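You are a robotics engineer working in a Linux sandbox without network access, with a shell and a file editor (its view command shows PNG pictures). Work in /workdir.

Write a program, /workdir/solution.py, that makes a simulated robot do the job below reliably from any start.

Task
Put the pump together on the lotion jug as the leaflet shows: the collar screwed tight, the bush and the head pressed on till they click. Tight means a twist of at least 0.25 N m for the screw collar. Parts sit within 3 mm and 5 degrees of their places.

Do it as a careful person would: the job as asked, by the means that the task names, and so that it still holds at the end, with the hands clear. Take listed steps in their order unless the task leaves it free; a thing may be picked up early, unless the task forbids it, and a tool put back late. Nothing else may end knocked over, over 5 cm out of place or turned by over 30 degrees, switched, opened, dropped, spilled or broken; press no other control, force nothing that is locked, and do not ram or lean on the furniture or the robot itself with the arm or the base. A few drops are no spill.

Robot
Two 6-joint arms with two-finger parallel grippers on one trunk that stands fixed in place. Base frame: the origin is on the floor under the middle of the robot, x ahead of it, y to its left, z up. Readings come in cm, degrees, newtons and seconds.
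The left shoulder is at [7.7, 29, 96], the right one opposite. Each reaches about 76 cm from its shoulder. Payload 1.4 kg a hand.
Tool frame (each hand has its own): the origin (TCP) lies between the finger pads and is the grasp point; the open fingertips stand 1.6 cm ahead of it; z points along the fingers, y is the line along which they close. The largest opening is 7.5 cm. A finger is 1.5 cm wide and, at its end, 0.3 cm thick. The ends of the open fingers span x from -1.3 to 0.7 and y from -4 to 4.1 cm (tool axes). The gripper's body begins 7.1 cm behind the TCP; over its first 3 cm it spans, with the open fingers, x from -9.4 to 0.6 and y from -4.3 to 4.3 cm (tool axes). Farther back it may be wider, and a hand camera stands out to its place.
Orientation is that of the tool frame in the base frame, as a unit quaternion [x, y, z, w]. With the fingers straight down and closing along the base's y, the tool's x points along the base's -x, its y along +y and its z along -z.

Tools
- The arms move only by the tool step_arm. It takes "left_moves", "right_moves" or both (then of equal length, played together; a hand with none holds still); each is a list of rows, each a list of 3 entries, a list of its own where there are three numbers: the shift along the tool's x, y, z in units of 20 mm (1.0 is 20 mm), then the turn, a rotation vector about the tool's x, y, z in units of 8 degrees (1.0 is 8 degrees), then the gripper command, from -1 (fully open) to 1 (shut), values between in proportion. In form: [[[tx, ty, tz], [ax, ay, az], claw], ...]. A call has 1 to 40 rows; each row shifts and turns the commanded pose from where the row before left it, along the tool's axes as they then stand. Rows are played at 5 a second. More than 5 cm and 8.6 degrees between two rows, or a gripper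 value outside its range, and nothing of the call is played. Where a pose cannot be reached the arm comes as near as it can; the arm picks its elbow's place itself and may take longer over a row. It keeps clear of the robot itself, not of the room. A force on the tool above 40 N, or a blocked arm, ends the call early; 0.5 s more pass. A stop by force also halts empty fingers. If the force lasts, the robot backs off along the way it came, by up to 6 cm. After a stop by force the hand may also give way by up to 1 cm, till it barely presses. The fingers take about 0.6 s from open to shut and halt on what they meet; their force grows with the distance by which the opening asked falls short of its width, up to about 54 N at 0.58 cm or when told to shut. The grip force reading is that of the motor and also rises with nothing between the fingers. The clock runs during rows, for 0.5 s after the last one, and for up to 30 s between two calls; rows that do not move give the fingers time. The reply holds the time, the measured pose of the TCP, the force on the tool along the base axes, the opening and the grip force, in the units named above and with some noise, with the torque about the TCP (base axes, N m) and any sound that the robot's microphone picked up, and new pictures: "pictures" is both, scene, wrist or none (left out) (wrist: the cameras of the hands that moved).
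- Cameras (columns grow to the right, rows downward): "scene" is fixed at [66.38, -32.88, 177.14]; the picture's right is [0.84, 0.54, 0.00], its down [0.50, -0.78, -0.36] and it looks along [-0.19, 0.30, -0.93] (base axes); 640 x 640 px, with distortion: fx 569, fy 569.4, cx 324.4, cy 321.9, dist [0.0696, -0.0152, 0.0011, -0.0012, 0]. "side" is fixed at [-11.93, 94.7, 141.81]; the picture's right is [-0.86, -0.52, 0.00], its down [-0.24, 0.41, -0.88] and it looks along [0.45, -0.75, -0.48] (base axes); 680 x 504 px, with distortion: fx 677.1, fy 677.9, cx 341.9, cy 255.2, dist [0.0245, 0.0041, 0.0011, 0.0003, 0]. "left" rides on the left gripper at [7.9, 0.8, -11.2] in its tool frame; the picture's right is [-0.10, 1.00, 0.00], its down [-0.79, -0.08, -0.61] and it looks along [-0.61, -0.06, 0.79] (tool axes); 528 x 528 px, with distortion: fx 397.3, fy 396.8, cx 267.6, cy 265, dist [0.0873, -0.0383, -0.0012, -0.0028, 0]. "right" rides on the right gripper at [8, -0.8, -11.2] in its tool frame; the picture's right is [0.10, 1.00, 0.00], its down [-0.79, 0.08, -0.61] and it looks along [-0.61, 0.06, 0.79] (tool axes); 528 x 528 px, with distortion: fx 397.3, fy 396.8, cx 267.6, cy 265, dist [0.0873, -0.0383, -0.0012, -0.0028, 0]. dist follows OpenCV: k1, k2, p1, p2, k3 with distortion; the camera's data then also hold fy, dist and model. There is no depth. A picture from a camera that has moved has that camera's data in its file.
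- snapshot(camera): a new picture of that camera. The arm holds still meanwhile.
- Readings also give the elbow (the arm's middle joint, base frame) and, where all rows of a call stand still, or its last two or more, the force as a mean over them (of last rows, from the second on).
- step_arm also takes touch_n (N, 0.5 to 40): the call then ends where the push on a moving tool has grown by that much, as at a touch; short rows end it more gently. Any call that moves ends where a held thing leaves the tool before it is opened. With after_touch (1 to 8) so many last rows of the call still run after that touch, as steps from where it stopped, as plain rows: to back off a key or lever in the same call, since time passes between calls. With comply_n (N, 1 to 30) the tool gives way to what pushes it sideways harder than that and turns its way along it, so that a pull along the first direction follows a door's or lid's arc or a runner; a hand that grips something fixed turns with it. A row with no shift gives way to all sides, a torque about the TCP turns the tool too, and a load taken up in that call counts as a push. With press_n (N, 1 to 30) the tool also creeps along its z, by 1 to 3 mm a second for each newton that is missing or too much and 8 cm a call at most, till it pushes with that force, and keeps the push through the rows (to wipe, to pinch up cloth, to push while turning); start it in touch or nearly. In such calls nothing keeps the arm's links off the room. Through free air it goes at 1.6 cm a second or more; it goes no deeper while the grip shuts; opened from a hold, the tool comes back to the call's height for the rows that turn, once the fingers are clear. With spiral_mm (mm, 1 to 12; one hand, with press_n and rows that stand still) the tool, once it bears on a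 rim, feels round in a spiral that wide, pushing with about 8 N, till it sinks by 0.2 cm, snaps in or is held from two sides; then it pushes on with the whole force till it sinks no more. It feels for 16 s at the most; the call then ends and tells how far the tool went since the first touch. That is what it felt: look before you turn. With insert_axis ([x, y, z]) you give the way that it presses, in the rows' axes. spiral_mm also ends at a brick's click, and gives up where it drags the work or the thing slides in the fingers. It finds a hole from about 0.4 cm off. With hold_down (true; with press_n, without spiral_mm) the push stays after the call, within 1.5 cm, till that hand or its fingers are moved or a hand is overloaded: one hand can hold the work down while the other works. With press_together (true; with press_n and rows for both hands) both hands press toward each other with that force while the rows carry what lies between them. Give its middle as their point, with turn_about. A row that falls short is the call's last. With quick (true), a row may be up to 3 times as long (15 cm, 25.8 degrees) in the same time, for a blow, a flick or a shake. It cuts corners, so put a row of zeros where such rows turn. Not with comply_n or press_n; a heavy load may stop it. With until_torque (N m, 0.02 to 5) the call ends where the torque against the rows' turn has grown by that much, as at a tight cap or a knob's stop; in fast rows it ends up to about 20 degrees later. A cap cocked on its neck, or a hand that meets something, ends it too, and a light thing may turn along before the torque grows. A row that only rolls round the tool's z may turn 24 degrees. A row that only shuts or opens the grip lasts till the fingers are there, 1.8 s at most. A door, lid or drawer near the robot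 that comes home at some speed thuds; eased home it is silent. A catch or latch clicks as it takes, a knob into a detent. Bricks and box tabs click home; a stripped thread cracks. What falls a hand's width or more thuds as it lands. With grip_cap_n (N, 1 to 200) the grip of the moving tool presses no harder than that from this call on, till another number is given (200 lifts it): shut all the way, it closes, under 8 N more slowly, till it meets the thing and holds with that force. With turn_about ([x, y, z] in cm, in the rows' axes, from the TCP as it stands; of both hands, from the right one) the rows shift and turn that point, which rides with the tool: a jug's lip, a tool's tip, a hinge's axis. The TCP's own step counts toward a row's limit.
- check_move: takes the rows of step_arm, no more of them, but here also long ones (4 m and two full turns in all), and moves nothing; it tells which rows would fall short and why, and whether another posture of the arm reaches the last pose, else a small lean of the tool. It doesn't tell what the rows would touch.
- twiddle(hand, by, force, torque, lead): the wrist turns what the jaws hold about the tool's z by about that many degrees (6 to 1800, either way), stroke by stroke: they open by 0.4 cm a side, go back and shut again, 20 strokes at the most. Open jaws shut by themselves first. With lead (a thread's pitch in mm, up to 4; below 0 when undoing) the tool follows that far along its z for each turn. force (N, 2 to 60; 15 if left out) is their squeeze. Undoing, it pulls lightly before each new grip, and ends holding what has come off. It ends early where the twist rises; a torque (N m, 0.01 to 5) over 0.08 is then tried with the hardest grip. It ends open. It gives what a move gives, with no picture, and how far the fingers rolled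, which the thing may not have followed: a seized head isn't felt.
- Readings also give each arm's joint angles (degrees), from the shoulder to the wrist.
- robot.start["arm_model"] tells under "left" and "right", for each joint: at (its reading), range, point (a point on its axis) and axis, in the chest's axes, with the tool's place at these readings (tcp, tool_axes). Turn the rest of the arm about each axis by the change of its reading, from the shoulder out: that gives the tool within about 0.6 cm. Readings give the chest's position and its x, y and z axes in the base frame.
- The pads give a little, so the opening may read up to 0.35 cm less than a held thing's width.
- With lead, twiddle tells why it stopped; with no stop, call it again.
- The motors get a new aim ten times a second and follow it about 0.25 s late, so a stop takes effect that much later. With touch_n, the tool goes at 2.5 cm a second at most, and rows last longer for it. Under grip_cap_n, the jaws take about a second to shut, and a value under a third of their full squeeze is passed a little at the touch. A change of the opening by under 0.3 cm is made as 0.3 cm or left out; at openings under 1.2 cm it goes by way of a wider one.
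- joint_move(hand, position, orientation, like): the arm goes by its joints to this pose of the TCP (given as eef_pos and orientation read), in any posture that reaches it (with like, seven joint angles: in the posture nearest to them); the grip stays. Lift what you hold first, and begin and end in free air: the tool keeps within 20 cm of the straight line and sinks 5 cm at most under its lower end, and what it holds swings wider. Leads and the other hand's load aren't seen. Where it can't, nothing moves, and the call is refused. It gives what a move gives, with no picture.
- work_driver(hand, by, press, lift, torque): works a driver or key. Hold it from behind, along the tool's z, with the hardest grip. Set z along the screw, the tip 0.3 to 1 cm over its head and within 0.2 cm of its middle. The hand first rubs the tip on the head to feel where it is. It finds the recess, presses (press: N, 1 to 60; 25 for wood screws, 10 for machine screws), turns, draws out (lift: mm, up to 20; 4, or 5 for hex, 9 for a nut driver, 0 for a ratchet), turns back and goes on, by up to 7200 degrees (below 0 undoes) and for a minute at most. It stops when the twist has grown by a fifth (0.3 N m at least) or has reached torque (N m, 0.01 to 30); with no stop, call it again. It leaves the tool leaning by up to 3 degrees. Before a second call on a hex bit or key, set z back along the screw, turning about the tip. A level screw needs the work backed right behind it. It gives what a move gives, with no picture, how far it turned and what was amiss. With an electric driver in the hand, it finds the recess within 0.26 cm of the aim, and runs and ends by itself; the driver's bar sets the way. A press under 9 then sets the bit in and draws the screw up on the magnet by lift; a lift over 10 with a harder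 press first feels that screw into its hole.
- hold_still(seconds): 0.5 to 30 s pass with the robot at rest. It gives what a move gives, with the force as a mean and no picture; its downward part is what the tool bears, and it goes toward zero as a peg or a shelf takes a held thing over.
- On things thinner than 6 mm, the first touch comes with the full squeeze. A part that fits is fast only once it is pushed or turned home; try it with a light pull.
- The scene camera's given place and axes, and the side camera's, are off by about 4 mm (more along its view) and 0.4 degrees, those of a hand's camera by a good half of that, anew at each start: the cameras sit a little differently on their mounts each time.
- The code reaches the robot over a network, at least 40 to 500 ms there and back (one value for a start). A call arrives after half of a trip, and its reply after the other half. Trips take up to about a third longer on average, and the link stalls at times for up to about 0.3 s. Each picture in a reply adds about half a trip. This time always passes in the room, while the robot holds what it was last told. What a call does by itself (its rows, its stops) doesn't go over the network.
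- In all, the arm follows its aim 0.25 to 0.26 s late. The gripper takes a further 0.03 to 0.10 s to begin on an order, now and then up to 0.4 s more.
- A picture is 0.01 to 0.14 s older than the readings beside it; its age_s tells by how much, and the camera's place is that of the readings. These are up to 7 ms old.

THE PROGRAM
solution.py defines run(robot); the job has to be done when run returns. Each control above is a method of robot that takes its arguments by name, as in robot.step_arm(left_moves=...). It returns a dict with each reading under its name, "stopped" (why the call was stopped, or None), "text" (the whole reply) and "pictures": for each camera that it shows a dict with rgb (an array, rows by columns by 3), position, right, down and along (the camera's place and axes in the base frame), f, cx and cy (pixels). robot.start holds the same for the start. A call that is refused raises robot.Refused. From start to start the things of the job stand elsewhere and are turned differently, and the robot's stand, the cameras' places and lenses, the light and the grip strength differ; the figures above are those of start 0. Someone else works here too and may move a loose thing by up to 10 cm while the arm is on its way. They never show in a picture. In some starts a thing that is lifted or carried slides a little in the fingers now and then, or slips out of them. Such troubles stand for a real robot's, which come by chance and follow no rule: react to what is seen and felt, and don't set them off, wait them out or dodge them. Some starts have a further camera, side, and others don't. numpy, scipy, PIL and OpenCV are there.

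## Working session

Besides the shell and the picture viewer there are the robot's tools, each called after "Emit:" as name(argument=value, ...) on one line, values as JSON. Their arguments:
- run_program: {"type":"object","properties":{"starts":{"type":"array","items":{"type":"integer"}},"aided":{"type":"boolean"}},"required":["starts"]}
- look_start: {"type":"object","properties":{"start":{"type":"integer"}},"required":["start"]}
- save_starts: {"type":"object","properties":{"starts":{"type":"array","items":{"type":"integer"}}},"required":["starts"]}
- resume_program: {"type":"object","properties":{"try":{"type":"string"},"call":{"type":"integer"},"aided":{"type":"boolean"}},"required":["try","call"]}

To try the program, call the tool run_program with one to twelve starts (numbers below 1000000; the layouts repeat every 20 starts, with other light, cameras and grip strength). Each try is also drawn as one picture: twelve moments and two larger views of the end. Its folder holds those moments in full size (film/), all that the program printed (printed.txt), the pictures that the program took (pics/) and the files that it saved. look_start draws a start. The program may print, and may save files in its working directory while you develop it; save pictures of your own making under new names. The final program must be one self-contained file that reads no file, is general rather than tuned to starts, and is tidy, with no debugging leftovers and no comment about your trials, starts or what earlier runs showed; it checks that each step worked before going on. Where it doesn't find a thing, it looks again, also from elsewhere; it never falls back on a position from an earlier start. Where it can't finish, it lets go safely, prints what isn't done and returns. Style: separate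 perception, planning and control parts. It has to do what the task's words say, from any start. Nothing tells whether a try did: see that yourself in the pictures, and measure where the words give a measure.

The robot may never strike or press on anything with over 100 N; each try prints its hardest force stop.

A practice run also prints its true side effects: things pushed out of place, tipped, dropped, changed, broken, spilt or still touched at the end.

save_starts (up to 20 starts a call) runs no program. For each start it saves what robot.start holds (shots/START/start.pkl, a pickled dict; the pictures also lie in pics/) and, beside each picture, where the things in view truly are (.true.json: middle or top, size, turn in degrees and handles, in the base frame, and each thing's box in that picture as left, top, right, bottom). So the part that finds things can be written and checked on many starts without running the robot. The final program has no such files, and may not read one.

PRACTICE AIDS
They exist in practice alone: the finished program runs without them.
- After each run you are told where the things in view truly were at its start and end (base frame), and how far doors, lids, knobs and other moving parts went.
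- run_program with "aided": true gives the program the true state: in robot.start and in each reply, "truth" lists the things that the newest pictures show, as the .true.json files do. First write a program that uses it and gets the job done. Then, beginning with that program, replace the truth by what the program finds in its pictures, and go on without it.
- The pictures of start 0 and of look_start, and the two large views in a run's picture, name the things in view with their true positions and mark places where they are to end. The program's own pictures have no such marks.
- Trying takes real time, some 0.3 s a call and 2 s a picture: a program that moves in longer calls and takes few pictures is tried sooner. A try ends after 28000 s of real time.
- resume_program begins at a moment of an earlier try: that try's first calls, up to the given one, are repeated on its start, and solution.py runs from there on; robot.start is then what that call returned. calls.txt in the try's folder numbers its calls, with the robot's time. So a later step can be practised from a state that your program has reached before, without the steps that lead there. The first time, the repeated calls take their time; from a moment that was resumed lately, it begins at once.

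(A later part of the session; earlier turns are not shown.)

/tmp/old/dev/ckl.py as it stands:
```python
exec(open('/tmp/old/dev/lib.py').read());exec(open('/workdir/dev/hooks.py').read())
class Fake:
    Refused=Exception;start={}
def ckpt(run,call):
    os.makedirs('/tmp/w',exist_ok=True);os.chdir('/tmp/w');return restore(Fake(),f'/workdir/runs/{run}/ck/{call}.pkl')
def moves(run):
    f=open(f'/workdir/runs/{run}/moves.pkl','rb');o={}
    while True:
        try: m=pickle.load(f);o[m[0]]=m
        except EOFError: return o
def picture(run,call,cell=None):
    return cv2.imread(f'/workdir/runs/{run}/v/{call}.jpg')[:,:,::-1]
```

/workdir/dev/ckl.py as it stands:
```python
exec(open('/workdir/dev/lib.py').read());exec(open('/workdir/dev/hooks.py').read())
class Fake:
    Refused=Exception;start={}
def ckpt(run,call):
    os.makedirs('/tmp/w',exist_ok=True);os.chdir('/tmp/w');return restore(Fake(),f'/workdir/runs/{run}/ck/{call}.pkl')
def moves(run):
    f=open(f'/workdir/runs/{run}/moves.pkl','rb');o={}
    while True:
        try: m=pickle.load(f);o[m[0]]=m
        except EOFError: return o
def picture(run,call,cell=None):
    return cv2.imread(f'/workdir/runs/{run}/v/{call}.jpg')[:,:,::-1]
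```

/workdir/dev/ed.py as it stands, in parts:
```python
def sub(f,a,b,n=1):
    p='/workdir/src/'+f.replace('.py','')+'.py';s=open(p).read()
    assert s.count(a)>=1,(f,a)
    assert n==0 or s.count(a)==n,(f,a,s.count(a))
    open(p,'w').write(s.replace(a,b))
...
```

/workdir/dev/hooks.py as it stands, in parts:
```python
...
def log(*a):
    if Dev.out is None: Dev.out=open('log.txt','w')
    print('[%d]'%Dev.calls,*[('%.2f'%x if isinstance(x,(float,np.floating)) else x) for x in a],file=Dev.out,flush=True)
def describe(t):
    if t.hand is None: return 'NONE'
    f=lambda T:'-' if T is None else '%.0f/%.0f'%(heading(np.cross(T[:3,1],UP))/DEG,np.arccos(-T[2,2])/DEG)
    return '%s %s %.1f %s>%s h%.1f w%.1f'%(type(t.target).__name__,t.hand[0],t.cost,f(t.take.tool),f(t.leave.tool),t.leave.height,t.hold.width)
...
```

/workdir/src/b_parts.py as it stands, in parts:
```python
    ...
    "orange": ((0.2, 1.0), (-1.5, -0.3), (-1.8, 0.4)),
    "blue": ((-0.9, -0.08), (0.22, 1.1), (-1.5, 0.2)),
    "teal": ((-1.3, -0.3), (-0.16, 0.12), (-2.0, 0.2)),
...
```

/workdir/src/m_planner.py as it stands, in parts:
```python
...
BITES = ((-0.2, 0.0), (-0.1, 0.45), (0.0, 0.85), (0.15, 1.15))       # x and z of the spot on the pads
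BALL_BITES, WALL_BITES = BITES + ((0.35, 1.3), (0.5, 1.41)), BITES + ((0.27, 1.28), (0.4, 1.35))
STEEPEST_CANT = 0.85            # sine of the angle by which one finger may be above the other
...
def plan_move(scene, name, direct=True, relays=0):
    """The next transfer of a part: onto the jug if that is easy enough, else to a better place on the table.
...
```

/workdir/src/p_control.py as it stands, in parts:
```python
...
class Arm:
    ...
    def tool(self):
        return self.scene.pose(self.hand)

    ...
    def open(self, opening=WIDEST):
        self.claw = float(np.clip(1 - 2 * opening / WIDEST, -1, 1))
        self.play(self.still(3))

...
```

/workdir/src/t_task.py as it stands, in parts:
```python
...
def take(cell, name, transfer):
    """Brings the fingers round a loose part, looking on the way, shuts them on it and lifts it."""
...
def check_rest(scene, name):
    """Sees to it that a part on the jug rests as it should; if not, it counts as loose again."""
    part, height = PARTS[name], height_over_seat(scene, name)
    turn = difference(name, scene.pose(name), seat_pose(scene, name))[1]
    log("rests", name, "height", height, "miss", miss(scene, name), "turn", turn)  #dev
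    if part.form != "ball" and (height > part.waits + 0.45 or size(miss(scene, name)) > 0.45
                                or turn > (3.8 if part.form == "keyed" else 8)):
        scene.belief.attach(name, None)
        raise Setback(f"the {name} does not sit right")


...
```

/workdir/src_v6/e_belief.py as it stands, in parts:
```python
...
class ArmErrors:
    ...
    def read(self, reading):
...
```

```bash
cd /workdir; sed -n 420,561p src/m_planner.py; cat src/p_control.py
```

```text
        room = np.min([room] + [solid.distance(local) for solid in SHAPES[thing].solids[thing in BOARDS:]], axis=0)
    return [grid[np.argmax(room - 0.1 * np.linalg.norm(grid[:, :2] - [38, 20 * side], axis=1))] for side in SIDES]


def spare_places(scene, name):
    """The poses in which a part can be laid down for a while."""
    others, rails = scene.solids([name]), [apply(scene.pose(BOARDS[0]), RAILS)] * (name == "gasket")
    for spot, rest in product(free_spots(scene, name) + rails, list(resting_poses(name))):
        points = apply(frame(spot) @ rest, SHAPES[name].corners) + [0, 0, 0.35]
        steady = np.ptp(points[:, 2]) < 8
        if steady and all(shape.distance(apply(inv(place), points)).min() > 0.3 for shape, place in others):
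            yield frame(spot) @ rest


def stood_at(name, pose, spot):
    """A part turned as in the pose, with its origin over a spot and its lowest point at the spot's height."""
    pose = frame(spot, pose[:3, :3])
    return lifted(pose, spot[2] - lowest(name, pose))


def askew(name, place, pose):
    """A resting pose, tipped toward the way in which the part is turned now, no farther than it can rock back from."""
    turn = rot_vector(rot_between(pose[2, :3], place[2, :3]))
    tipped = place @ frame(R=rot(turn / max(1, size(turn) / (30 * DEG))))
    return stood_at(name, tipped, [*place[:2, 3], lowest(name, place)])


class Logistics:
    """The ways of a part to the jug: straight there, or by way of one or two places on the table."""

    def __init__(self, scene, name, detour):
        self.scene, self.name, self.detour = scene, name, detour

    def sources(self, ways):
        scene, name = self.scene, self.name
        if holder := scene.belief.parents[name]:
            return {holder: InHand(scene, holder, name)}
        return {hand: OnTable(scene, hand, name, scene.pose(name), ways) for hand in HANDS}

    @cached_property
    def places(self):
        return list(spare_places(self.scene, self.name))

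    @cached_property
    def stops(self):
        scene, name = self.scene, self.name
        return {hand: [OnTable(scene, hand, name, pose, holds(name)) for pose in self.places] for hand in HANDS}

    def landings(self):
        """The places as they are, and for a part that is tilted or upside down, as it can be left to rock into them."""
        name, pose = self.name, self.scene.pose(self.name)
        yield self.places
        if PARTS[name].form == "keyed" and 6 * DEG < tilt(pose) < 33 * DEG:
            yield [place if tilt(place) > DEG else askew(name, place, pose) for place in self.places]
        elif PARTS[name].form == "keyed" and tilt(pose) > 150 * DEG:
            yield [askew(name, place, pose) for place in self.places]

    def direct(self, sources, limit=DEAREST):
        leg = {hand: ([source], [OnJug(self.scene, hand, self.name, source.holds)]) for hand, source in sources.items()}
        return plan_chain([leg], self.detour, limit)

    def relay(self, sources, best):
        """A way by the table if there is one that is cheaper than the best so far, else that."""
        scene, name, stops = self.scene, self.name, self.stops
        between = {hand: (stops[hand], stops[hand]) for hand in HANDS}
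        last = {hand: (stops[hand], [OnJug(scene, hand, name, holds(name))]) for hand in HANDS}
        for places in filter(None, self.landings()):
            first = {hand: ([source], [OnTable(scene, hand, name, pose, source.holds, DROPS) for pose in places])
                     for hand, source in sources.items()}
            for legs in ([first, last], [first, between, last]):
                limit = min(best.cost, len(legs) * (DEAREST + self.detour))
                best = cheapest([best, plan_chain(legs, self.detour, limit)])
        return best

    def anyhow(self, sources):
        """A way to put a held part down much as it hangs in the hand, to settle as it will."""
        (hand, source), scene, name, sites = *sources.items(), self.scene, self.name, []
        for spot, lean in product(free_spots(scene, name), (0, 15, 30, 45)):
            tool = pointing(heading(spot - scene.arms[hand].chain.base), lean * DEG)
            pose = stood_at(name, tool @ scene.belief.poses[name], spot)
            sites.append(OnTable(scene, hand, name, pose, source.holds, DROPS))
        return plan_chain([{hand: ([source], sites)}], self.detour, np.inf)


def plan_move(scene, name, direct=True, relays=0):
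    """The next transfer of a part: onto the jug if that is easy enough, else to a better place on the table.

    The more relays there have been, the less is a further one worth.
    """
    ways = Logistics(scene, name, DETOUR * (1 + relays))
    sources = ways.sources(holds(name))
    best = ways.direct(sources) if direct else Transfer()
    if best.cost > 5.0:
        best = ways.relay(sources, best)
    if not scene.is_loose(name):
        return best if best.hand else ways.anyhow(sources)
    if best.hand is None:
        best = ways.direct(sources, 2 * DEAREST)
    if best.hand is None or best.take.cost > DEAREST:
        best = ways.relay(ways.sources(makeshift_holds(name, scene.pose(name))), best)
    return best


def plan_reach(scene, name, point, spot, opening, sweep=0.0):
    """The hand, and the turn of its tool, that best brings a spot of the tool to a point over the jug.

    The tool has to be able to turn clockwise by the sweep from there.
    """
    best = (np.inf, None, None)
    for hand in HANDS:
        arm, room = scene.arms[hand], Room(scene, hand, [name])
        ahead = heading(point - arm.chain.base) + sweep / 2
        options = np.array(list(product(np.arange(-40, 41, 10), np.arange(10, 51, 5)))) * DEG
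        tools = np.array([[frame(point) @ pointing(ahead + turn - part * sweep, lean) @ frame(-np.array(spot))
                           for part in (0, 0.5, 1)] for turn, lean in options])
        costs = posture_cost(arm, tools, [backed(tools, APPROACH)]).max(1) + 3 * options[:, 1] ** 2
        for index in np.argsort(costs):
            if costs[index] < best[0]:
                cost = costs[index] + tightness_cost(room.clearance(tools[index], opening, enough=0.6), 0.6)
                best = (cost, hand, tools[index, 0, :3, :3]) if cost < best[0] else best
    return best[1:]


def plan_view(scene, hand, point, distance, lean=25, swing=0, other_bulk=None):
    """Joint angles from which the hand's camera has the point in the free part of its picture.

    The hand comes from its shoulder's side, swung round by so many degrees.
    """
    arm, room = scene.arms[hand], Room(scene, hand, other_bulk=other_bulk)
    azimuth = heading(point - arm.chain.base) + swing * DEG
    options = product(range(-90, 91, 10), range(-5, 61, 5), (1, 1.15, 1.35, 1.7, 2.2))
    options = np.array(list(options)) * [DEG, DEG, distance]
    spot = scene.mounts[hand][:3, :3] @ unit([0, -0.3, 1])
    tools = np.array([frame(point) @ pointing(azimuth + turn, slant) @ frame(-scene.mounts[hand][:3, 3] - far * spot)
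                      for turn, slant, far in options])
    costs = (posture_cost(arm, tools, []) + 3 * options[:, 0] ** 2 + 3 * (options[:, 1] - lean * DEG) ** 2
             + 2 * (options[:, 2] / distance - 1))
    for index in np.argsort(costs)[:np.isfinite(costs).sum()]:
        q = arm.solve(tools[index])[0]
        if room.arm_gap(q) > 1.8 and room.clearance(tools[index], scene.openings[hand]) > 2.0:
            return q
    return None
# ======================================================================================
# Control: moving an arm and working its gripper
# ======================================================================================

PARKS = ((28, 45, 100), (12, 58, 104))      # places for the left hand; the right hand's are opposite
FIRMEST = 54.0                              # N of grip


class Setback(Exception):
    """A move or a check has failed, and the step has to be taken up afresh."""


class Impasse(Exception):
    """The job cannot go on."""


class Arm:
    """One arm. Its rows lead each joint by as much as friction holds that joint back."""

    DEAD_BAND = np.array([0.16, 0.25, 0.22, 0.45, 0.42, 0.56]) * DEG
    STIFFNESS = np.array([270, 270, 310, 12.7, 12.7, 9.0])      # N m per radian

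    def __init__(self, robot, scene, hand):
        self.robot, self.scene, self.hand, self.model = robot, scene, hand, scene.arms[hand]
        self.aim, self.claw, self.gripped = self.model.q, -1.0, 0.0

    @property
    def tool(self):
        return self.scene.pose(self.hand)

    @property
    def opening(self):
        return self.scene.openings[self.hand]

    def still(self, count):
        return [[[0.0] * 3, [0.0] * 3, self.claw]] * count

    def play(self, rows, blocked=False, **options):
        for first in range(0, len(rows), 40):
            moves = {self.hand + "_moves": rows[first:first + 40]}
            try:
                reply = self.robot.step_arm(**moves, pictures="none", **options)
            except self.robot.Refused as refusal:
                raise Setback(f"a move was refused: {refusal}") from refusal
            self.scene.note(reply)
            if "hand out of reach" in reply["text"] and not blocked:
                self.aim = self.model.q
                raise Setback("the arm has fallen short of a pose")
            if reply["stopped"]:
                break
        if reply["stopped"]:
            self.aim = self.model.q
        return reply

    def rows_to(self, aim):
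        """Rows that take the aim of the joints straight to a new one."""
        chain, rows = self.model.chain, []
        whole = gap(chain.pose(self.aim), chain.pose(aim))
        count = max(size(whole[:3]) / 3.5, size(whole[3:]) / (7 * DEG))
        for following in np.linspace(self.aim, aim, int(count) + 2)[1:]:
            change, self.aim = inv(chain.pose(self.aim)) @ chain.pose(following), following
            rows.append([(change[:3, 3] / 2).tolist(), (rot_vector(change) / (8 * DEG)).tolist(), self.claw])
        return rows

    def rows(self, waypoints):
        """Rows that take the joints through the waypoints."""
        chain, q, rows = self.model.chain, self.model.q, []
        lead = self.aim - q
        for waypoint in waypoints:
            step = np.abs(chain.jacobian(q) * (waypoint - q))
            whole = gap(chain.pose(q), chain.pose(waypoint))
            count = max(size(whole[:3]) / 2.5, size(whole[3:]) / (5 * DEG), step[3:].max() / (4 * DEG))
            for following in np.linspace(q, waypoint, int(count) + 2)[1:]:
                pull = np.minimum(1, np.abs(following - q) / (0.25 * self.DEAD_BAND))
                lead = lead + pull * (np.sign(following - q) * self.DEAD_BAND - lead)
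                rows += self.rows_to(following + lead)
                q = following
        return rows

    def waypoints(self, poses):
        q, room = self.model.solve(np.array([self.tool, *poses]))
        if room[1:].min() < min(room[0], 0) - 2 * DEG:
            raise Setback("a pose is out of reach")
        return q[1:] - q[0] + self.model.q

    def line(self, goal, pace):
        """Poses along a straight line to the goal, a pace apart."""
        step = gap(self.tool, goal)
        count = int(max(size(step[:3]), 15 * size(step[3:])) / pace) + 1
        return [nudge(self.tool, step * (k + 1) / count) for k in range(count)]

    def trace(self, poses, **options):
        """Moves through the poses, where meeting something is to be expected."""
        return self.play(self.rows(self.waypoints(poses)) + self.still(2), **options)

    def follow(self, waypoints):
        reply = self.play(self.rows(waypoints) + self.still(2))
        if reply["stopped"]:
            raise Setback(reply["stopped"])
        lead = self.aim - self.model.q - 0.3 * (waypoints[-1] - self.model.q)
        self.aim = self.model.q + np.clip(lead, -1.4 * self.DEAD_BAND, 1.4 * self.DEAD_BAND)

    def glide(self, goal, pace=0.5):
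        self.follow(self.waypoints(self.line(goal, pace)))

    def back_off(self, distance=APPROACH):
        """Draws the hand back along its fingers, as far as the arm can."""
        poses = np.array([self.tool, *self.line(backed(self.tool, distance), 0.5)])
        room = self.model.solve(poses)[1]
        poses = poses[np.cumsum(room < min(room[0], 0) - DEG) == 0]
        self.follow(self.waypoints(poses))

    def lower(self, goal):
        """Goes slowly down toward the goal. Tells whether a touch has stopped it."""
        return bool(self.trace(self.line(goal, 0.2), touch_n=10)["stopped"])

    def withdraw(self):
        """Backs off until the empty fingers, open or shut, are clear of everything."""
        room = Room(self.scene, self.hand)
        for _ in range(0 if self.scene.held_by(self.hand) else 3):
            if min(room.clearance(self.tool, width) for width in (0, self.opening)) < 1.5:
                self.back_off(3.0)

    def press_till_click(self, name, point, travel, most):
        """Goes down by the travel and presses on a point, harder each time up to a force, and then takes the push off.

        Each joint is aimed as far past its place as the push bends it, so that the push is straight down.
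        """
        reply = self.trace(self.line(lifted(self.tool, -travel), 0.2))
        home, (_, points, axes) = self.aim, self.model.chain.links(self.model.q)
        give = np.sum(np.cross(point - points, -UP) * axes, 1) / 100 / self.STIFFNESS
        for force in range(6, most, 4):
            if name in self.scene.latched or reply["stopped"] or reply[self.hand + "_force"][2] > most:
                break
            reply = self.play(self.rows_to(home + force * give) + self.still(2))
        self.play(self.rows_to(home) + self.still(2))

    def twist(self, poses):
        """Strives for the poses from where the tool is. Gives the torque about the upright that resists."""
        torque = self.trace(poses, blocked=True)[self.hand + "_ft_torque"][2]
        log("twist", torque)  #dev
        return torque

    def relax(self):
        """Stops striving for a pose that the arm is kept from."""
        self.play(self.rows_to(self.model.q) + self.still(2), blocked=True)

    def travel(self, goal):
        """Goes to these joint angles by a free route."""
        if np.abs(goal - self.model.q).max() > 1.5 * DEG:
            self.withdraw()
            self.follow(plan_route(self.scene, self.hand, goal))

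    def go_to(self, tool, opening=None):
        q, room = self.model.solve(tool)
        if room < -2 * DEG:
            raise Setback("a pose is out of reach")
        if opening is not None:
            self.withdraw()
            self.open(opening)
        self.travel(q)

    def open(self, opening=WIDEST):
        self.claw = float(np.clip(1 - 2 * opening / WIDEST, -1, 1))
        self.play(self.still(3))

    def shut(self, squeeze):
        self.claw = 1.0
        self.play(self.still(6), grip_cap_n=squeeze)
        self.gripped = self.opening

    def grips(self, width):
        return max(width - 0.5, 0.4 * width) < self.opening < width + 0.3

    def holding(self):
        return self.opening > max(self.gripped - 0.6, 0.45 * self.gripped)


class Cell:
    """The robot with its arms and cameras, and the scene as it knows it."""

    def __init__(self, robot):
        self.robot, self.scene = robot, Scene(robot.start)
        self.arms = {hand: Arm(robot, self.scene, hand) for hand in HANDS}

    def look(self, source):
        return View(self.scene, source, self.robot.snapshot(camera=source)["pictures"][source])

    def park(self, hand, spot=PARKS[0]):
        arm = self.arms[hand]
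        spot = np.multiply(spot, [1, SIDES[HANDS.index(hand)], 1])
        if size(arm.tool[:3, 3] - spot) > 3:
            arm.go_to(frame(spot) @ pointing(0.45 * heading(spot - arm.model.chain.base), 10 * DEG))
```

```bash
cd /workdir; cat src/f_scene.py; grep -n "def tint\|def likeness\|def paint\|def white" -A22 src/d_view.py | head -90
```

```text
# ======================================================================================
# Perception 3: the scene, kept up to date from readings and pictures
# ======================================================================================

FARTHEST = 48.0     # how far away a hand's camera can still make out a part


def lens(hand):
    return hand + " camera"


def tilt(pose):
    return angle_between(pose[:3, 2], UP)


def table_grid(xs, ys, spacing, height=0.0):
    axes = np.arange(*xs, spacing), np.arange(*ys, spacing), TABLE + height
    return np.stack(np.meshgrid(*axes, indexing="ij"), -1)[:, :, 0]


def shiny(name):
    return PAINTED.get(name) == "steel"


def doubts(name, shift, turn_degrees, rolled=False):
    """A covariance in a thing's own axes, without the turns that do not show. The spring's roll does show."""
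    form = PARTS[name].form if name in PARTS else "keyed"
    degrees = np.broadcast_to(turn_degrees, 3) * ([form != "ball"] * 2 + [form == "keyed" or name == "spring"])
    return spread(shift, [*degrees[:2], 100 if rolled and name == "spring" else degrees[2]])


def shown(name, covariance):
    mask = np.sign(doubts(name, 1, 1))
    return mask @ covariance @ mask


def level_doubts(name, pose, shift, turn_degrees):
    """Like doubts, for a thing that slides and turns on a level surface."""
    covariance = restated(spread((shift, shift, 0.02), (0.2, 0.2, turn_degrees)), inv(pose))
    return shown(name, covariance) + doubts(name, 0, 0, rolled=True)


class Scene:
    """Where everything is, as far as it has been seen."""

    def __init__(self, start):
        self.belief, self.openings, self.mounts, self.whites = Belief(), {}, {}, {}
        self.registered, self.lost, self.mishaps = set(), {}, []
        self.sounds, self.latched = [], set()
        self.fixed_cameras = [source for source in ("scene", "side") if source in start["pictures"]]
        chest = frame(start["chest position"], Rotation.from_matrix(np.array(start["chest axes"]).T).as_matrix())
        for hand in HANDS:
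            reading = tool_pose(start, hand)
            self.belief.add_arm(hand, ArmErrors(Chain(start["arm_model"][hand], chest), reading))
            self.mounts[hand] = inv(reading) @ Picture(start["pictures"][hand]).told_pose
            self.belief.put(lens(hand), self.mounts[hand], spread(0.22, 0.25), hand)
            self.openings[hand] = start[hand + "_grip_width"]
        for source in self.fixed_cameras:
            self.belief.put(lens(source), Picture(start["pictures"][source]).told_pose, spread((0.5, 0.5, 0.9), 0.5))
        self.arms = self.belief.arms

    def note(self, reply):
        for hand in HANDS:
            before = self.arms[hand].q
            self.arms[hand].read(tool_pose(reply, hand))
            self.belief.arm_moved(hand, np.maximum(np.abs(self.arms[hand].q - before) - 0.08 * DEG, 0))
            self.openings[hand] = reply[hand + "_grip_width"]
        for sound in filter(None, (reply.get("heard") or "").split(", ")):
            self.sounds.append(sound)
            if sound == "snap":
                self.latched.add("head" if self.off_axis("head") < 4 else "bush")
            elif sound == "pop":        # the bush has the weaker catch
                self.latched.discard("bush")

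    def lose(self, name):
        self.lost[name] = self.pose(name)
        self.belief.forget(name)

    def last_pose(self, name):
        return self.pose(name) if self.knows(name) else self.lost.get(name)

    def off_axis(self, name):
        """How far from the jug's axis a part is, or was last seen."""
        pose = self.last_pose(name)
        return np.inf if pose is None else size((pose - self.pose("jug"))[:2, 3])

    def jolt(self):
        """Allows for the jug and the parts on it having been touched."""
        self.belief.loosen("jug", spread((0.05, 0.05, 0), (0, 0, 0.6)))
        for name in self.assembly()[1:]:
            self.belief.loosen(name, doubts(name, 0.04, 0.6))

    def pose(self, name):
        return self.belief.pose(name)

    def knows(self, name):
        return name in self.belief.poses

    def things(self, without=()):
        return [name for name in SHAPES if self.knows(name) and name not in without]

    def held_by(self, hand):
        return next((name for name in PARTS if self.belief.parents.get(name) == hand), None)

    def assembly(self):
        return ["jug"] + [name for name in PARTS if self.belief.parents.get(name) == "jug"]

    def is_loose(self, name):
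        return name in PARTS and self.knows(name) and self.belief.parents[name] is None

    def slack(self, name):
        """How far a thing may have shifted unnoticed, as a covariance in its own axes."""
        parent = self.belief.parents[name]
        if parent in HANDS:
            held, spins = self.belief.poses[name], doubts(name, 0, (0, 0, 5), rolled=True)
            lever = carry(np.zeros(3), held[:3, 3])
            between_pads = lever @ spread((0.4, 0.05, 0.4), (1.2, 7, 1.2)) @ lever.T
            return shown(name, restated(between_pads, inv(held))) + spins
        if name == "piston" == self.assembly()[-1]:
            lever = carry(PISTON_FOOT, np.zeros(3))
            return lever @ doubts(name, 0.04, 6) @ lever.T
        if parent is None and name != "holder":
            return level_doubts(name, self.pose(name), 0.15 if name == "jug" else 0.4, 7 if name in PARTS else 1.5)
        return None

    def hand_solids(self, hand, tool=None, opening=None):
        """Fingers, palm and camera, as they are or as they would be."""
        tool, opening = (self.pose(hand), self.openings[hand]) if tool is None else (tool, opening)
        fingers = [(shape, tool @ frame([0, side * opening / 2, 0])) for shape, side in zip(FINGERS, SIDES)]
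        return fingers + [(PALM, tool), (CAMERA_BODY, tool @ self.mounts[hand])]

    def arm_solids(self, hand):
        joints = self.arms[hand].chain.links(self.arms[hand].q)[1]
        limbs = [(LIMB, frame(a, rot_between(UP, b - a))) for a, b in zip(joints[1:3], joints[2:4])]
        return self.hand_solids(hand) + limbs

    def solids(self, without=()):
        return [(SHAPES[name], self.pose(name)) for name in self.things(without)]

    def lies_level(self, name, pose):
        """Whether a part at this pose is clear of all edges and things that could prop it up."""
        points = apply(pose, SHAPES[name].corners)
        points = (points[:, None] + 0.4 * np.array([(1, 0, 0), (-1, 0, 0), (0, 1, 0), (0, -1, 0)])).reshape(-1, 3)
        floors = self.support(points)
        points[:, 2] = floors + 0.3
        return np.ptp(floors) == 0 and all(shape.distance(apply(inv(place), points)).min() > 0.1
                                           for shape, place in self.solids([name]))

    def front_edge(self):
        """The x before which no table is to be expected."""
        return min(self.pose(name)[0, 3] for name in BOARDS) - 17.0

    def support(self, points, fixtures=False):
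        """The height of the table or board under each point, or of the board's fixtures too."""
        heights = np.full(np.shape(points)[:-1], TABLE)
        for name in filter(self.knows, BOARDS):
            local = apply(inv(self.pose(name)), points) * [1, 1, 0]
            for solid in SHAPES[name].solids[:None if fixtures else 1]:
                over = solid.distance(local + [0, 0, solid.centre[2]]) < 0
                heights[over] = TABLE + BOARD_THICKNESS + solid.centre[2] * 2 * (solid.centre[2] > 0)
        return heights


class View:
    """A picture together with the scene that it shows."""

    def __init__(self, scene, source, data):
        self.scene, self.belief, self.source, self.camera = scene, scene.belief, source, lens(source)
        self.picture, self.supports = Picture(data), {}
        if source in HANDS:
            scene.arms[source].read(self.picture.told_pose @ inv(scene.mounts[source]))

    @property
    def pose(self):
        return self.belief.pose(self.camera)

    def hider(self, without=()):
        """A test for which points (in the camera's frame) lie behind something else."""
        solids = self.scene.solids(without)
        for hand in HANDS:
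            solids += self.scene.hand_solids(hand)[:2] if hand == self.source else self.scene.arm_solids(hand)
        camera = self.pose
        solids = [(shape, inv(pose) @ camera) for shape, pose in solids]

        def hidden(points):
            behind = (points[:, 1] > 0.27 * points[:, 2]) & (self.source in HANDS)
            for shape, back in solids:
                if not behind.all():
                    behind[~behind] = shape.blocks(apply(back, points[~behind]), back[:3, 3])
            return behind
        return hidden

    def sees(self, points, without=()):
        """The pixels of points in the base frame, and which of them are in plain view."""
        points = apply(inv(self.pose), points)
        pixels = self.picture.project(points)
        seen = (points[..., 2] > 3) & self.picture.holds(pixels)
        if seen.any():
            seen[seen] = ~self.hider(without)(points[seen])
        return pixels, seen

    @cached_property
    def tints(self):
        """The picture's colours against white, which is told from the table and the boards."""
        soft = cv2.GaussianBlur(self.picture.rgb.astype(np.float32), (0, 0), 1.0)
        ground = table_grid((32, 80), (-50, 50), 2.0).reshape(-1, 3)
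        ground[:, 2] = self.scene.support(ground)
        pixels, seen = self.sees(ground)
        if seen.sum() > 60 or self.source not in self.scene.whites:
            colours = np.where(ground[seen, 2:] > TABLE, BOARD_COLOUR, TABLE_COLOUR)
            whites = sample(soft, pixels[seen]) / colours if seen.any() else soft.reshape(-1, 3) + 1
            self.scene.whites[self.source] = np.median(whites / whites[:, 1:2], 0) * np.percentile(whites[:, 1], 65)
        red, green, blue = cv2.split(np.log(soft / self.scene.whites[self.source].astype(np.float32) + 0.06))
        return np.dstack([red - green, blue - green, (red + green + blue) / 3])

    def likeness(self, name, pixels):
        """How well the colours at these pixels suit a thing, from 0 to 1."""
        tints = sample(self.tints, pixels)
        low, high = np.array(PAINTS[PAINTED[name]]).T
        softness = np.array([0.022, 0.022, 0.12]) * (1 + np.maximum(-0.7 - tints[..., 2:], 0) * [2.5, 2.5, 0])
        return np.exp(-0.5 * np.sum(((tints - np.clip(tints, low, high)) / softness) ** 2, -1))

    def colour_shares(self, name, pose):
        """How much of what is seen inside a thing's outline, and just around it, has that thing's colour."""
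        hidden, shares = self.hider([name]), []
        for points in silhouette(SHAPES[name], pose):
            pixels = self.picture.project(points)
            pixels = pixels[self.picture.holds(pixels) & ~hidden(points)]
            shares.append(float(self.likeness(name, pixels).mean()) if len(pixels) > 4 else 0.5)
        return shares

    def relief(self, name):
        return self.picture.wires if name == "spring" else self.picture.edges

    def fit(self, name, guess=None, covariance=None):
        if guess is None:
            guess, covariance = self.belief.between(self.camera, name)[0], self.belief.doubt(self.camera, name)
        return Fitter(self.picture, self.relief(name), SHAPES[name], guess, covariance, self.hider([name])).best()

    def take_in(self, name, fit):
        distance, pixel = np.linalg.norm(fit.pose[:3, 3]), fit.pose[2, 3] / self.picture.focal[0]
        radius = min(SHAPES[name].radius, 0.25 * distance)
        nuisance = spread(0.005 + 0.08 * abs(pixel), 0.2 * abs(pixel) / radius / DEG)
        nuisance[:3, :3] += np.outer(fit.pose[:3, 3], fit.pose[:3, 3]) * (0.2 * pixel / radius) ** 2
        if self.source not in HANDS:
            nuisance += spread((0.35, 0.35, 2), 0.6)
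        self.belief.absorb(self.camera, name, fit, nuisance)

    def bears_out(self, name, fit):
        """Whether a fit is a true sight of the thing."""
        held = self.belief.parents.get(name) in HANDS
        beyond_doubt = name not in PARTS or fit.support > (0.55 if held else 0.68) and fit.count > 100
        return (fit.support > (0.4 if shiny(name) else 0.47) and fit.surprise < 24 and fit.count >= 14
                and (beyond_doubt or self.colour_shares(name, fit.pose)[0] > 0.25))

    def measure(self, name):
        """Refines a known thing's pose. Gives True if it is there, False if not, None if one cannot tell."""
        guess, doubt = self.belief.between(self.camera, name)[0], self.belief.doubt(self.camera, name)
        if name in PARTS and (size(guess[:3, 3]) > FARTHEST or PARTS[name].sunk and name in self.scene.assembly()):
            return None
        fit, slack = self.fit(name, guess, doubt), self.scene.slack(name)
        if fit.count < 14 or fit.share_seen < 0.2:
            return None
        seen = self.bears_out(name, fit)
        onlooker = name == self.scene.held_by(other(self.source))
        if slack is not None and not onlooker and (not seen or fit.support < 0.6):
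            again = self.fit(name, guess, doubt + restated(slack, guess))
            if again.support > max(0.55, fit.support + 0.12) and self.bears_out(name, again):
                self.belief.loosen(name, slack)
                fit, seen = again, True
        self.supports[name] = fit.support * seen
        if seen:
            self.take_in(name, fit)
            return True
        gone = fit.count > 60 and fit.support < 0.35 if name in FURNITURE else self.colour_shares(name, guess)[0] < 0.2
        return False if gone and fit.share_seen > 0.5 else None

    def study(self, names):
        return {name: self.measure(name) for name in names if self.scene.knows(name)}

    def register(self):
        """Finds where the camera is while its arm's errors are unknown: most of the furniture has to agree."""
        before = self.belief.saved()
        fits = {name: self.fit(name) for name in FURNITURE}
        for first in sorted(fits, key=lambda name: -fits[name].support * min(fits[name].count, 200)):
            seen = list(self.study(dict.fromkeys([first, *FURNITURE])).values())
            if seen.count(True) >= 2 + 2 * seen.count(False):
                return True
            self.belief.restore(before)
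        return False

    def calibrate(self):
        """Finds from the empty fingers how the hand's camera sits on its mount."""
        half = self.scene.openings[self.source] / 2
        fingers = Shape([Hull(solid.corners() + [0, side * half, 0])
                         for shape, side in zip(FINGERS, SIDES) for solid in shape.solids], 0.1, 3.0)
        fingers.creased[:] = False
        guess, doubt = self.belief.between(self.camera, self.source)[0], self.belief.doubt(self.camera, self.source)
        fit = Fitter(self.picture, self.picture.edges, fingers, guess, doubt,
                     lambda points: points[:, 1] > 0.25 * points[:, 2]).best()
        if fit.support > 0.4:
            self.belief.absorb(self.camera, self.source, fit, spread(0.015, 0.08))
        return fit.support > 0.4
```

```bash
cd /workdir; cp -r src src_v7; cat dev/ed.py; python - <<'E'
exec(open('/workdir/dev/ed.py').read())
sub('m_planner','BALL_BITES, WALL_BITES = BITES + ((0.35, 1.3), (0.5, 1.41)), BITES + ((0.27, 1.28), (0.4, 1.35))','BALL_BITES, WALL_BITES = BITES + ((0.35, 1.3),), BITES + ((0.27, 1.28), (0.4, 1.35))')
sub('b_parts','"blue": ((-0.9, -0.08), (0.22, 1.1), (-1.5, 0.2)),','"blue": ((-0.9, -0.08), (0.22, 1.1), (-2.2, 0.2)),')
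sub('t_task','(3.8 if part.form == "keyed" else 8)','(2.5 if part.form == "keyed" else 8)')
E
cat dev/gaps.py; grep -h "shows" runs/042*/log.txt | head -40
```

```text
def sub(f,a,b,n=1):
    p='/workdir/src/'+f.replace('.py','')+'.py';s=open(p).read()
    assert s.count(a)>=1,(f,a)
    assert n==0 or s.count(a)==n,(f,a,s.count(a))
    open(p,'w').write(s.replace(a,b))
def swap(f,start,end,new):
    "replaces from the text start up to (not including) the text end"
    p='/workdir/src/'+f.replace('.py','')+'.py';s=open(p).read()
    assert s.count(start)==1,(f,start,s.count(start))
    i=s.index(start);j=s.index(end,i+len(start)) if end else len(s)
    open(p,'w').write(s[:i]+new+s[j:])
# planner coverage: parts in random resting poses at random places; prints the cases without a plan
exec(open('/workdir/dev/ckl.py').read())
import re
names=[n.replace('_',' ') for n in sys.argv[3:]] or list(PARTS);rng=np.random.default_rng(int(sys.argv[1]));N=int(sys.argv[2])
runs=sorted(os.path.basename(p) for p in glob.glob('/workdir/runs/03[49]_*') if 'END DONE' in open(p+'/log.txt').read())
for name in names:
    out=[]
    for i in range(N):
        run=runs[rng.integers(len(runs))];prev=(['survey']+list(PARTS))[list(PARTS).index(name)]
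        ck=int(re.findall(r'CHECKPOINT %s (\d+)'%prev,open(f'/workdir/runs/{run}/log.txt').read())[0])
        s=ckpt(run,ck).scene;s.mishaps.clear();home=s.pose(name);rests=list(resting_poses(name))
        if name!='gasket' and rng.random()<.5: rests=[spin(rng.uniform(0,6.3))@r for r in rests if angle_between(r[2,:3],home[2,:3])<.5] or rests
        for _ in range(200):
            a=rng.uniform(0,2*np.pi);spot=home[:3,3]+rng.uniform(4,10)*np.array([np.cos(a),np.sin(a),0]);spot[2]=s.support(spot)
            pose=frame(spot)@spin(rng.uniform(0,6.3))@rests[rng.integers(len(rests))]
            if s.lies_level(name,pose) and spot[0]>s.front_edge()+4: break
        s.belief.put(name,pose,doubts(name,.1,1));t0=time.time();t=plan_move(s,name)
        line='%s %s at %s down %s jug %s: %s%s take %.1f %.0fs'%(name,run,pose[:2,3].round(),-pose[2,:3].round(1),s.pose('jug')[:2,3].round(),describe(t),' MAKESHIFT' if t.hand and t.hold.makeshift else '',t.take.cost if t.hand else 0,time.time()-t0)
        out.append(t.cost)
        if t.cost>(16 if name=='gasket' else 11) or t.hold.makeshift: print(line,flush=True)
    print(name,'costs',np.sort(out).round(1),flush=True)
[401]   shows blue ball 1.00 0.06
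[401]   shows blue ball 1.00 0.60
[395]   shows blue ball 1.00 0.00
[395]   shows blue ball 1.00 0.55
[448]   shows blue ball 1.00 0.17
[461]   shows blue ball 1.00 0.27
[413]   shows blue ball 1.00 0.26
[417]   shows blue ball 1.00 0.29
[488]   shows blue ball 1.00 0.00
[492]   shows blue ball 0.92 0.00
[360]   shows blue ball 1.00 0.37
[424]   shows blue ball 1.00 0.13
[387]   shows blue ball 1.00 0.10
[387]   shows blue ball 1.00 0.54
[522]   shows blue ball 1.00 0.09
[522]   shows blue ball 1.00 0.50
[413]   shows blue ball 1.00 0.25
```

```bash
cd /workdir; cat dev/rp.py dev/ckl.py; cat dev/hooks.py; (OMP_NUM_THREADS=1 timeout 550 python dev/gaps.py 5 40 steel_ball blue_ball)
```

```text
# offline replay of a run's replies from a checkpoint: cell=replay(run,ck,name,until)
exec(open('/workdir/dev/ckl.py').read())
import re,ast,glob,json
class Stop(BaseException): pass
class Tape:
    Refused=type('R',(Exception,),{});start={}
    def __init__(s,run,until):
        s.lines={int(re.match(r'\[(\d+)\]',l)[1]):l for l in open(f'/workdir/runs/{run}/replies.txt',errors='replace') if l.startswith('[')}
        s.pics=[p for p in sorted(glob.glob(f'/workdir/runs/{run}/pics/*.png'),key=lambda p:int(os.path.basename(p).split('_')[0])) if '/000_' not in p];s.until=until
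    def step_arm(s,**k):
        n=Dev.calls+1
        if n>s.until or n not in s.lines: raise Stop(n)
        l=s.lines[n];l=l[l.index('}')+2:];r={'text':l,'stopped':None}
        for f in l.split(' | '):
            a,_,b=f.partition(': ')
            try: r[a]=ast.literal_eval(b.strip())
            except Exception:
                if a=='heard': r[a]=b.strip()
                elif a.startswith('stopped'): r['stopped']=f
        return r
    def snapshot(s,camera):
        n=Dev.calls+1
        if n>s.until or n in s.lines: raise Stop(n)
        p=s.pics[n-1-sum(c<n for c in s.lines)];assert camera in p,(n,camera,p)
        return {'pictures':{camera:dict(json.load(open(p[:-3]+'json')),rgb=cv2.imread(p)[:,:,::-1])}}
def replay(run,ck,name,until):
    os.makedirs('/tmp/w',exist_ok=True);os.chdir('/tmp/w');cell=restore(Tape(run,until),f'/workdir/runs/{run}/ck/{ck}.pkl')
    try: fit_part(cell,name)
    except (Stop,Impasse) as e: print('replay ends',repr(e))
    return cell
exec(open('/workdir/dev/lib.py').read());exec(open('/workdir/dev/hooks.py').read())
class Fake:
    Refused=Exception;start={}
def ckpt(run,call):
    os.makedirs('/tmp/w',exist_ok=True);os.chdir('/tmp/w');return restore(Fake(),f'/workdir/runs/{run}/ck/{call}.pkl')
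def moves(run):
    f=open(f'/workdir/runs/{run}/moves.pkl','rb');o={}
    while True:
        try: m=pickle.load(f);o[m[0]]=m
        except EOFError: return o
def picture(run,call,cell=None):
    return cv2.imread(f'/workdir/runs/{run}/v/{call}.jpg')[:,:,::-1]
# development hooks: logging, overlay pictures, checkpoints, truth
exec(open('/workdir/dev/truthy.py').read())
import traceback
class Dev: calls=0; pics=0; out=None; truth={}; t0=time.time(); last=None; raw=False
def log(*a):
    if Dev.out is None: Dev.out=open('log.txt','w')
    print('[%d]'%Dev.calls,*[('%.2f'%x if isinstance(x,(float,np.floating)) else x) for x in a],file=Dev.out,flush=True)
def describe(t):
    if t.hand is None: return 'NONE'
    f=lambda T:'-' if T is None else '%.0f/%.0f'%(heading(np.cross(T[:3,1],UP))/DEG,np.arccos(-T[2,2])/DEG)
    return '%s %s %.1f %s>%s h%.1f w%.1f'%(type(t.target).__name__,t.hand[0],t.cost,f(t.take.tool),f(t.leave.tool),t.leave.height,t.hold.width)
def note_truth(r):
    t=r.get('truth')
    if t is None: return
    for x in (t['things'] if isinstance(t,dict) else t):
        n=short(x)
        if n: Dev.truth[n]=dict(x,call=Dev.calls)
class Proxy:
    def __init__(s,robot): s.r=robot;s.start=robot.start;s.Refused=robot.Refused;s.f=open('replies.txt','w');note_truth(robot.start)
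    def __getattr__(s,k):
        if k.startswith('__'): raise AttributeError(k)
        fn=getattr(s.r,k)
        def call(**kw):
            r=fn(**kw);Dev.calls+=1;note_truth(r)
            if k!='snapshot':
                Dev.last=r
                print('[%d]'%Dev.calls,k,{a:(len(b) if a.endswith('moves') else b) for a,b in kw.items()},r['text'].replace('\n',' | '),file=s.f,flush=True)
                if r.get('stopped'): log('STOPPED',r['stopped'])
                for key in r:
                    if 'sound' in key or 'hear' in key: log('SOUND',r[key])
            return r
        return call
_fit=View.fit
def _dev_fit(self,name,guess=None,covariance=None):
    f=_fit(self,name,guess,covariance)
    self.fits.append((name,f))
    return f
View.fit=_dev_fit
_init=View.__init__
def _dev_init(self,scene,source,data):
    _init(self,scene,source,data);self.fits=[];self.call=Dev.calls
View.__init__=_dev_init
_study=View.study
def _dev_study(self,names):
    self.fits=[];r=_study(self,names);dots_={};txt=[]
    for n,f in self.fits:
        if f.count<8: continue
        txt.append('%s%s %.2f/%.0f/%d'%(n,'' if r.get(n) else ('?' if r.get(n) is None else '!'),f.support,f.surprise,f.count))
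        o=Outline(self.picture,SHAPES[n],f.pose,self.hider([n]));dots_[n]=(r.get(n),o.seen_at(f.pose)[0].astype('f4')) if len(o) else (None,np.zeros((0,2)))
    log('  look',self.source,', '.join(txt))
    os.makedirs('v',exist_ok=True);pickle.dump((self.source,dots_),open('v/%d.pkl'%self.call,'wb'))
    cv2.imwrite('v/%d.jpg'%self.call,self.picture.rgb[:,:,::-1],[1,95])
    return r
View.study=_dev_study
def truth_report(cell,names):
    for n in names:
        t=Dev.truth.get(n)
        if t and cell.scene.knows(n): log('   TRUTH',n,t['centre'],'tilt',t['tilt'],'yaw',t['yaw'],'@',t['call'],'belief-true',true_point(n,cell.scene.pose(n))-t['centre'])
def checkpoint(cell,tag):
    b=cell.scene.belief
    st=dict(calls=Dev.calls,scene={k:v for k,v in cell.scene.__dict__.items() if k not in('belief','arms')},poses=b.poses,parents=b.parents,slots=b.slots,cov=b.covariance,
            arms={h:(a.values,a.reading) for h,a in b.arms.items()},ctl={h:(a.aim,a.claw,a.gripped) for h,a in cell.arms.items()},truth=Dev.truth,start=Dev.start,tag=tag)
    os.makedirs('ck',exist_ok=True);pickle.dump(st,open('ck/%d.pkl'%Dev.calls,'wb'));log('CHECKPOINT',tag,Dev.calls,'real %.0f cpu %.0f'%(time.time()-Dev.t0,time.process_time()))
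def restore(robot,path):
    st=pickle.load(open(path,'rb'));Dev.start=st['start'];px=Proxy(robot);px.start=st['start'];cell=Cell(px);b=cell.scene.belief
    cell.scene.__dict__.update(st['scene']);b.poses,b.parents,b.slots,b.covariance=st['poses'],st['parents'],st['slots'],st['cov']
    for h in HANDS:
        b.arms[h].values=st['arms'][h][0];b.arms[h].read(st['arms'][h][1]);cell.arms[h].aim,cell.arms[h].claw,cell.arms[h].gripped=st['ctl'][h]
    if 'latched' not in st['scene']: cell.scene.latched={'bush'}&set(cell.scene.assembly()) if 'pop' not in cell.scene.sounds else set()
    Dev.calls=st['calls'];Dev.truth=st['truth'];return cell
def begin(robot):
    Dev.start={k:v for k,v in robot.start.items() if k!='truth'};return Cell(Proxy(robot))
_rows=Arm.rows
def _dev_rows(self,w):
    self.dev_goal=(self.model.q.copy(),np.array(w[-1]),self.aim.copy());return _rows(self,w)
Arm.rows=_dev_rows
_play=Arm.play
def _dev_play(self,rows,**o):
    g=self.__dict__.pop('dev_goal',None);r=_play(self,rows,**o)
    if g is not None:
        c=self.model.chain;e=gap(c.pose(g[1]),c.pose(self.model.q))
        if Dev.raw: log('  move',self.hand[0],len(rows),'dq',(g[1]-g[0])/DEG,'err',(self.model.q-g[1])/DEG,'xyz',e[:3],'F',np.array(r[self.hand+'_force']))
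        with open('moves.pkl','ab') as f: pickle.dump((Dev.calls,self.hand,g,self.aim.copy(),self.model.q.copy(),rows,o,r['stopped']),f)
    return r
Arm.play=_dev_play

import builtins
def dev_run(robot,ck=None,first=None,last=None):
    if ck and robot.start['time']>0:
        def far(c):
            st=pickle.load(open('/workdir/runs/%s/ck/%s.pkl'%tuple(c.split(':')[:2]),'rb'))
            return sum(size(st['arms'][h][1][:3,3]-robot.start[h+'_eef_pos']) for h in HANDS)
        c=min(ck.split(','),key=far).split(':');ck='/workdir/runs/%s/ck/%s.pkl'%tuple(c[:2]);first=c[2].replace('_',' ');last=c[3].replace('_',' ') if len(c)>3 else last
    else: ck=None
    cell=restore(robot,ck) if ck else begin(robot);names=list(PARTS);left=names[names.index(first) if first else 0:names.index(last)+1 if last else None]
    try:
        try:
            if not ck: survey(cell);log('KNOWN',[n for n in PARTS if cell.scene.knows(n)]);truth_report(cell,list(PARTS));checkpoint(cell,'survey')
            for n in list(left):
                fit_part(cell,n);left.remove(n);truth_report(cell,[n]);checkpoint(cell,n)
        except (Setback,Impasse) as e: log('GIVE UP',e)
        stand_down(cell)
    except Exception: log('CRASH',traceback.format_exc())
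    log('END',left or 'DONE','real %.0f cpu %.0f'%(time.time()-Dev.t0,time.process_time()),'sim',Dev.last['time'])
_find_part=find_part
def find_part(view,name,**k):
    n=len(view.fits);r=_find_part(view,name,**k);del view.fits[n:]
    if r: log('  found',name,view.scene.pose(name)[:3,3],'tilt %.0f'%(tilt(view.scene.pose(name))/DEG),'support %.2f'%view.supports.get(name,0))
    return r
_find_on_jug=find_on_jug
def find_on_jug(views,name,poses):
    for v in views: v.fits=[]
    r=_find_on_jug(views,name,poses)
    log('  on jug',name,r,[' '.join('%.2f/%d'%(f.support,f.count) for n,f in v.fits[:min(len(poses),12)]) for v in views]);return r
for _n in ('take','put_on','set_down','press_home','screw_tight','search'):
    def _w(f,_n=_n):
        def g(cell,name,*a):
            checkpoint(cell,'before %s %s'%(_n,name));return f(cell,name,*a)
        return g
    globals()[_n]=_w(globals()[_n])
steel ball costs [0.4 0.4 0.4 0.4 0.4 0.4 0.4 0.5 0.5 0.6 0.7 0.7 0.7 0.7 0.8 0.9 0.9 1.  1.  1.1 1.1 1.2 1.3 1.3 1.3 1.3 1.4 1.4 1.4 1.5 1.5 1.5 1.6 1.6 1.6 1.7 1.7 1.8 1.9 1.9]
blue ball costs [1.  1.  1.  1.2 1.2 1.2 1.2 1.2 1.3 1.3 1.3 1.3 1.3 1.4 1.4 1.4 1.4 1.4 1.4 1.4 1.4 1.4 1.5 1.5 1.5 1.5 1.5 1.6 1.6 1.6 1.7 1.7 1.7 1.9 2.2 2.3 2.6 4.8 6.  7.4]
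```

```bash
cd /workdir; grep -n "blue ball\b" runs/042_start311/log.txt | grep -v "look" | head; cat > /tmp/t1.py <<'E'
exec(open('/workdir/dev/rp.py').read())
for run in sorted(os.path.basename(p) for p in glob.glob('/workdir/runs/042_*')):
    L=open(f'/workdir/runs/{run}/log.txt').read()
    m=re.findall(r'CHECKPOINT before take blue ball (\d+)',L)
    s=ckpt(run,m[0]).scene
    t=plan_move(s,'blue ball')
    print(run,describe(t),'bite',-t.hold.tool[:3,3][[0,2]],'take',round(t.take.cost,1),flush=True)
E
OMP_NUM_THREADS=1 python /tmp/t1.py
```

```text
13:[16]   found blue ball [ 62.66 -40.2   75.4 ] tilt 0 support 0.84
48:[85] KNOWN ['gasket', 'barrel', 'steel ball', 'piston', 'bush', 'collar', 'blue ball', 'clip', 'head']
302:[457] blue ball OnJug r 2.1 -10/40>30/40 h1.4 w1.2
303:[457] CHECKPOINT before take blue ball 457 real 943 cpu 122
307:[465] SETBACK blue ball the blue ball is not where it was
308:[468] CHECKPOINT before search blue ball 468 real 953 cpu 123
310:[470]   found blue ball [ 62.87 -40.04  75.4 ] tilt 0 support 0.93
311:[470] blue ball OnJug r 2.7 20/40>30/40 h1.4 w1.2
312:[470] CHECKPOINT before take blue ball 470 real 956 cpu 124
319:[480] blue ball OnJug r 0.2 ->30/40 h1.4 w1.1
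042_start300 OnJug r 1.3 -20/0>30/30 h1.6 w1.2 bite [0.35 1.3 ] take 0.1
042_start301 OnJug r 1.9 -20/20>30/30 h1.4 w1.2 bite [0.35 1.3 ] take 0.7
042_start305 OnJug r 1.4 20/0>40/30 h1.4 w1.2 bite [0.35 1.3 ] take 0.2
042_start306 OnJug r 1.2 -20/0>30/20 h1.4 w1.2 bite [0.35 1.3 ] take 0.2
042_start307 OnJug r 1.7 0/20>40/20 h1.4 w1.2 bite [0.35 1.3 ] take 0.6
042_start308 OnJug r 1.5 -10/0>30/40 h1.6 w1.2 bite [0.35 1.3 ] take 0.1
042_start311 OnJug r 2.4 -10/40>30/40 h1.4 w1.2 bite [0.35 1.3 ] take 1.0
042_start313 OnJug r 1.8 10/20>50/40 h1.6 w1.2 bite [0.35 1.3 ] take 0.4
042_start316 OnJug r 1.2 -20/0>40/20 h1.4 w1.2 bite [0.35 1.3 ] take 0.2
042_start318 OnJug r 1.6 -10/10>20/30 h1.6 w1.2 bite [0.35 1.3 ] take 0.4
042_start321 OnJug r 1.9 -20/20>30/30 h1.4 w1.2 bite [0.35 1.3 ] take 0.7
042_start322 OnJug r 1.2 10/0>40/20 h1.4 w1.2 bite [0.35 1.3 ] take 0.2
```

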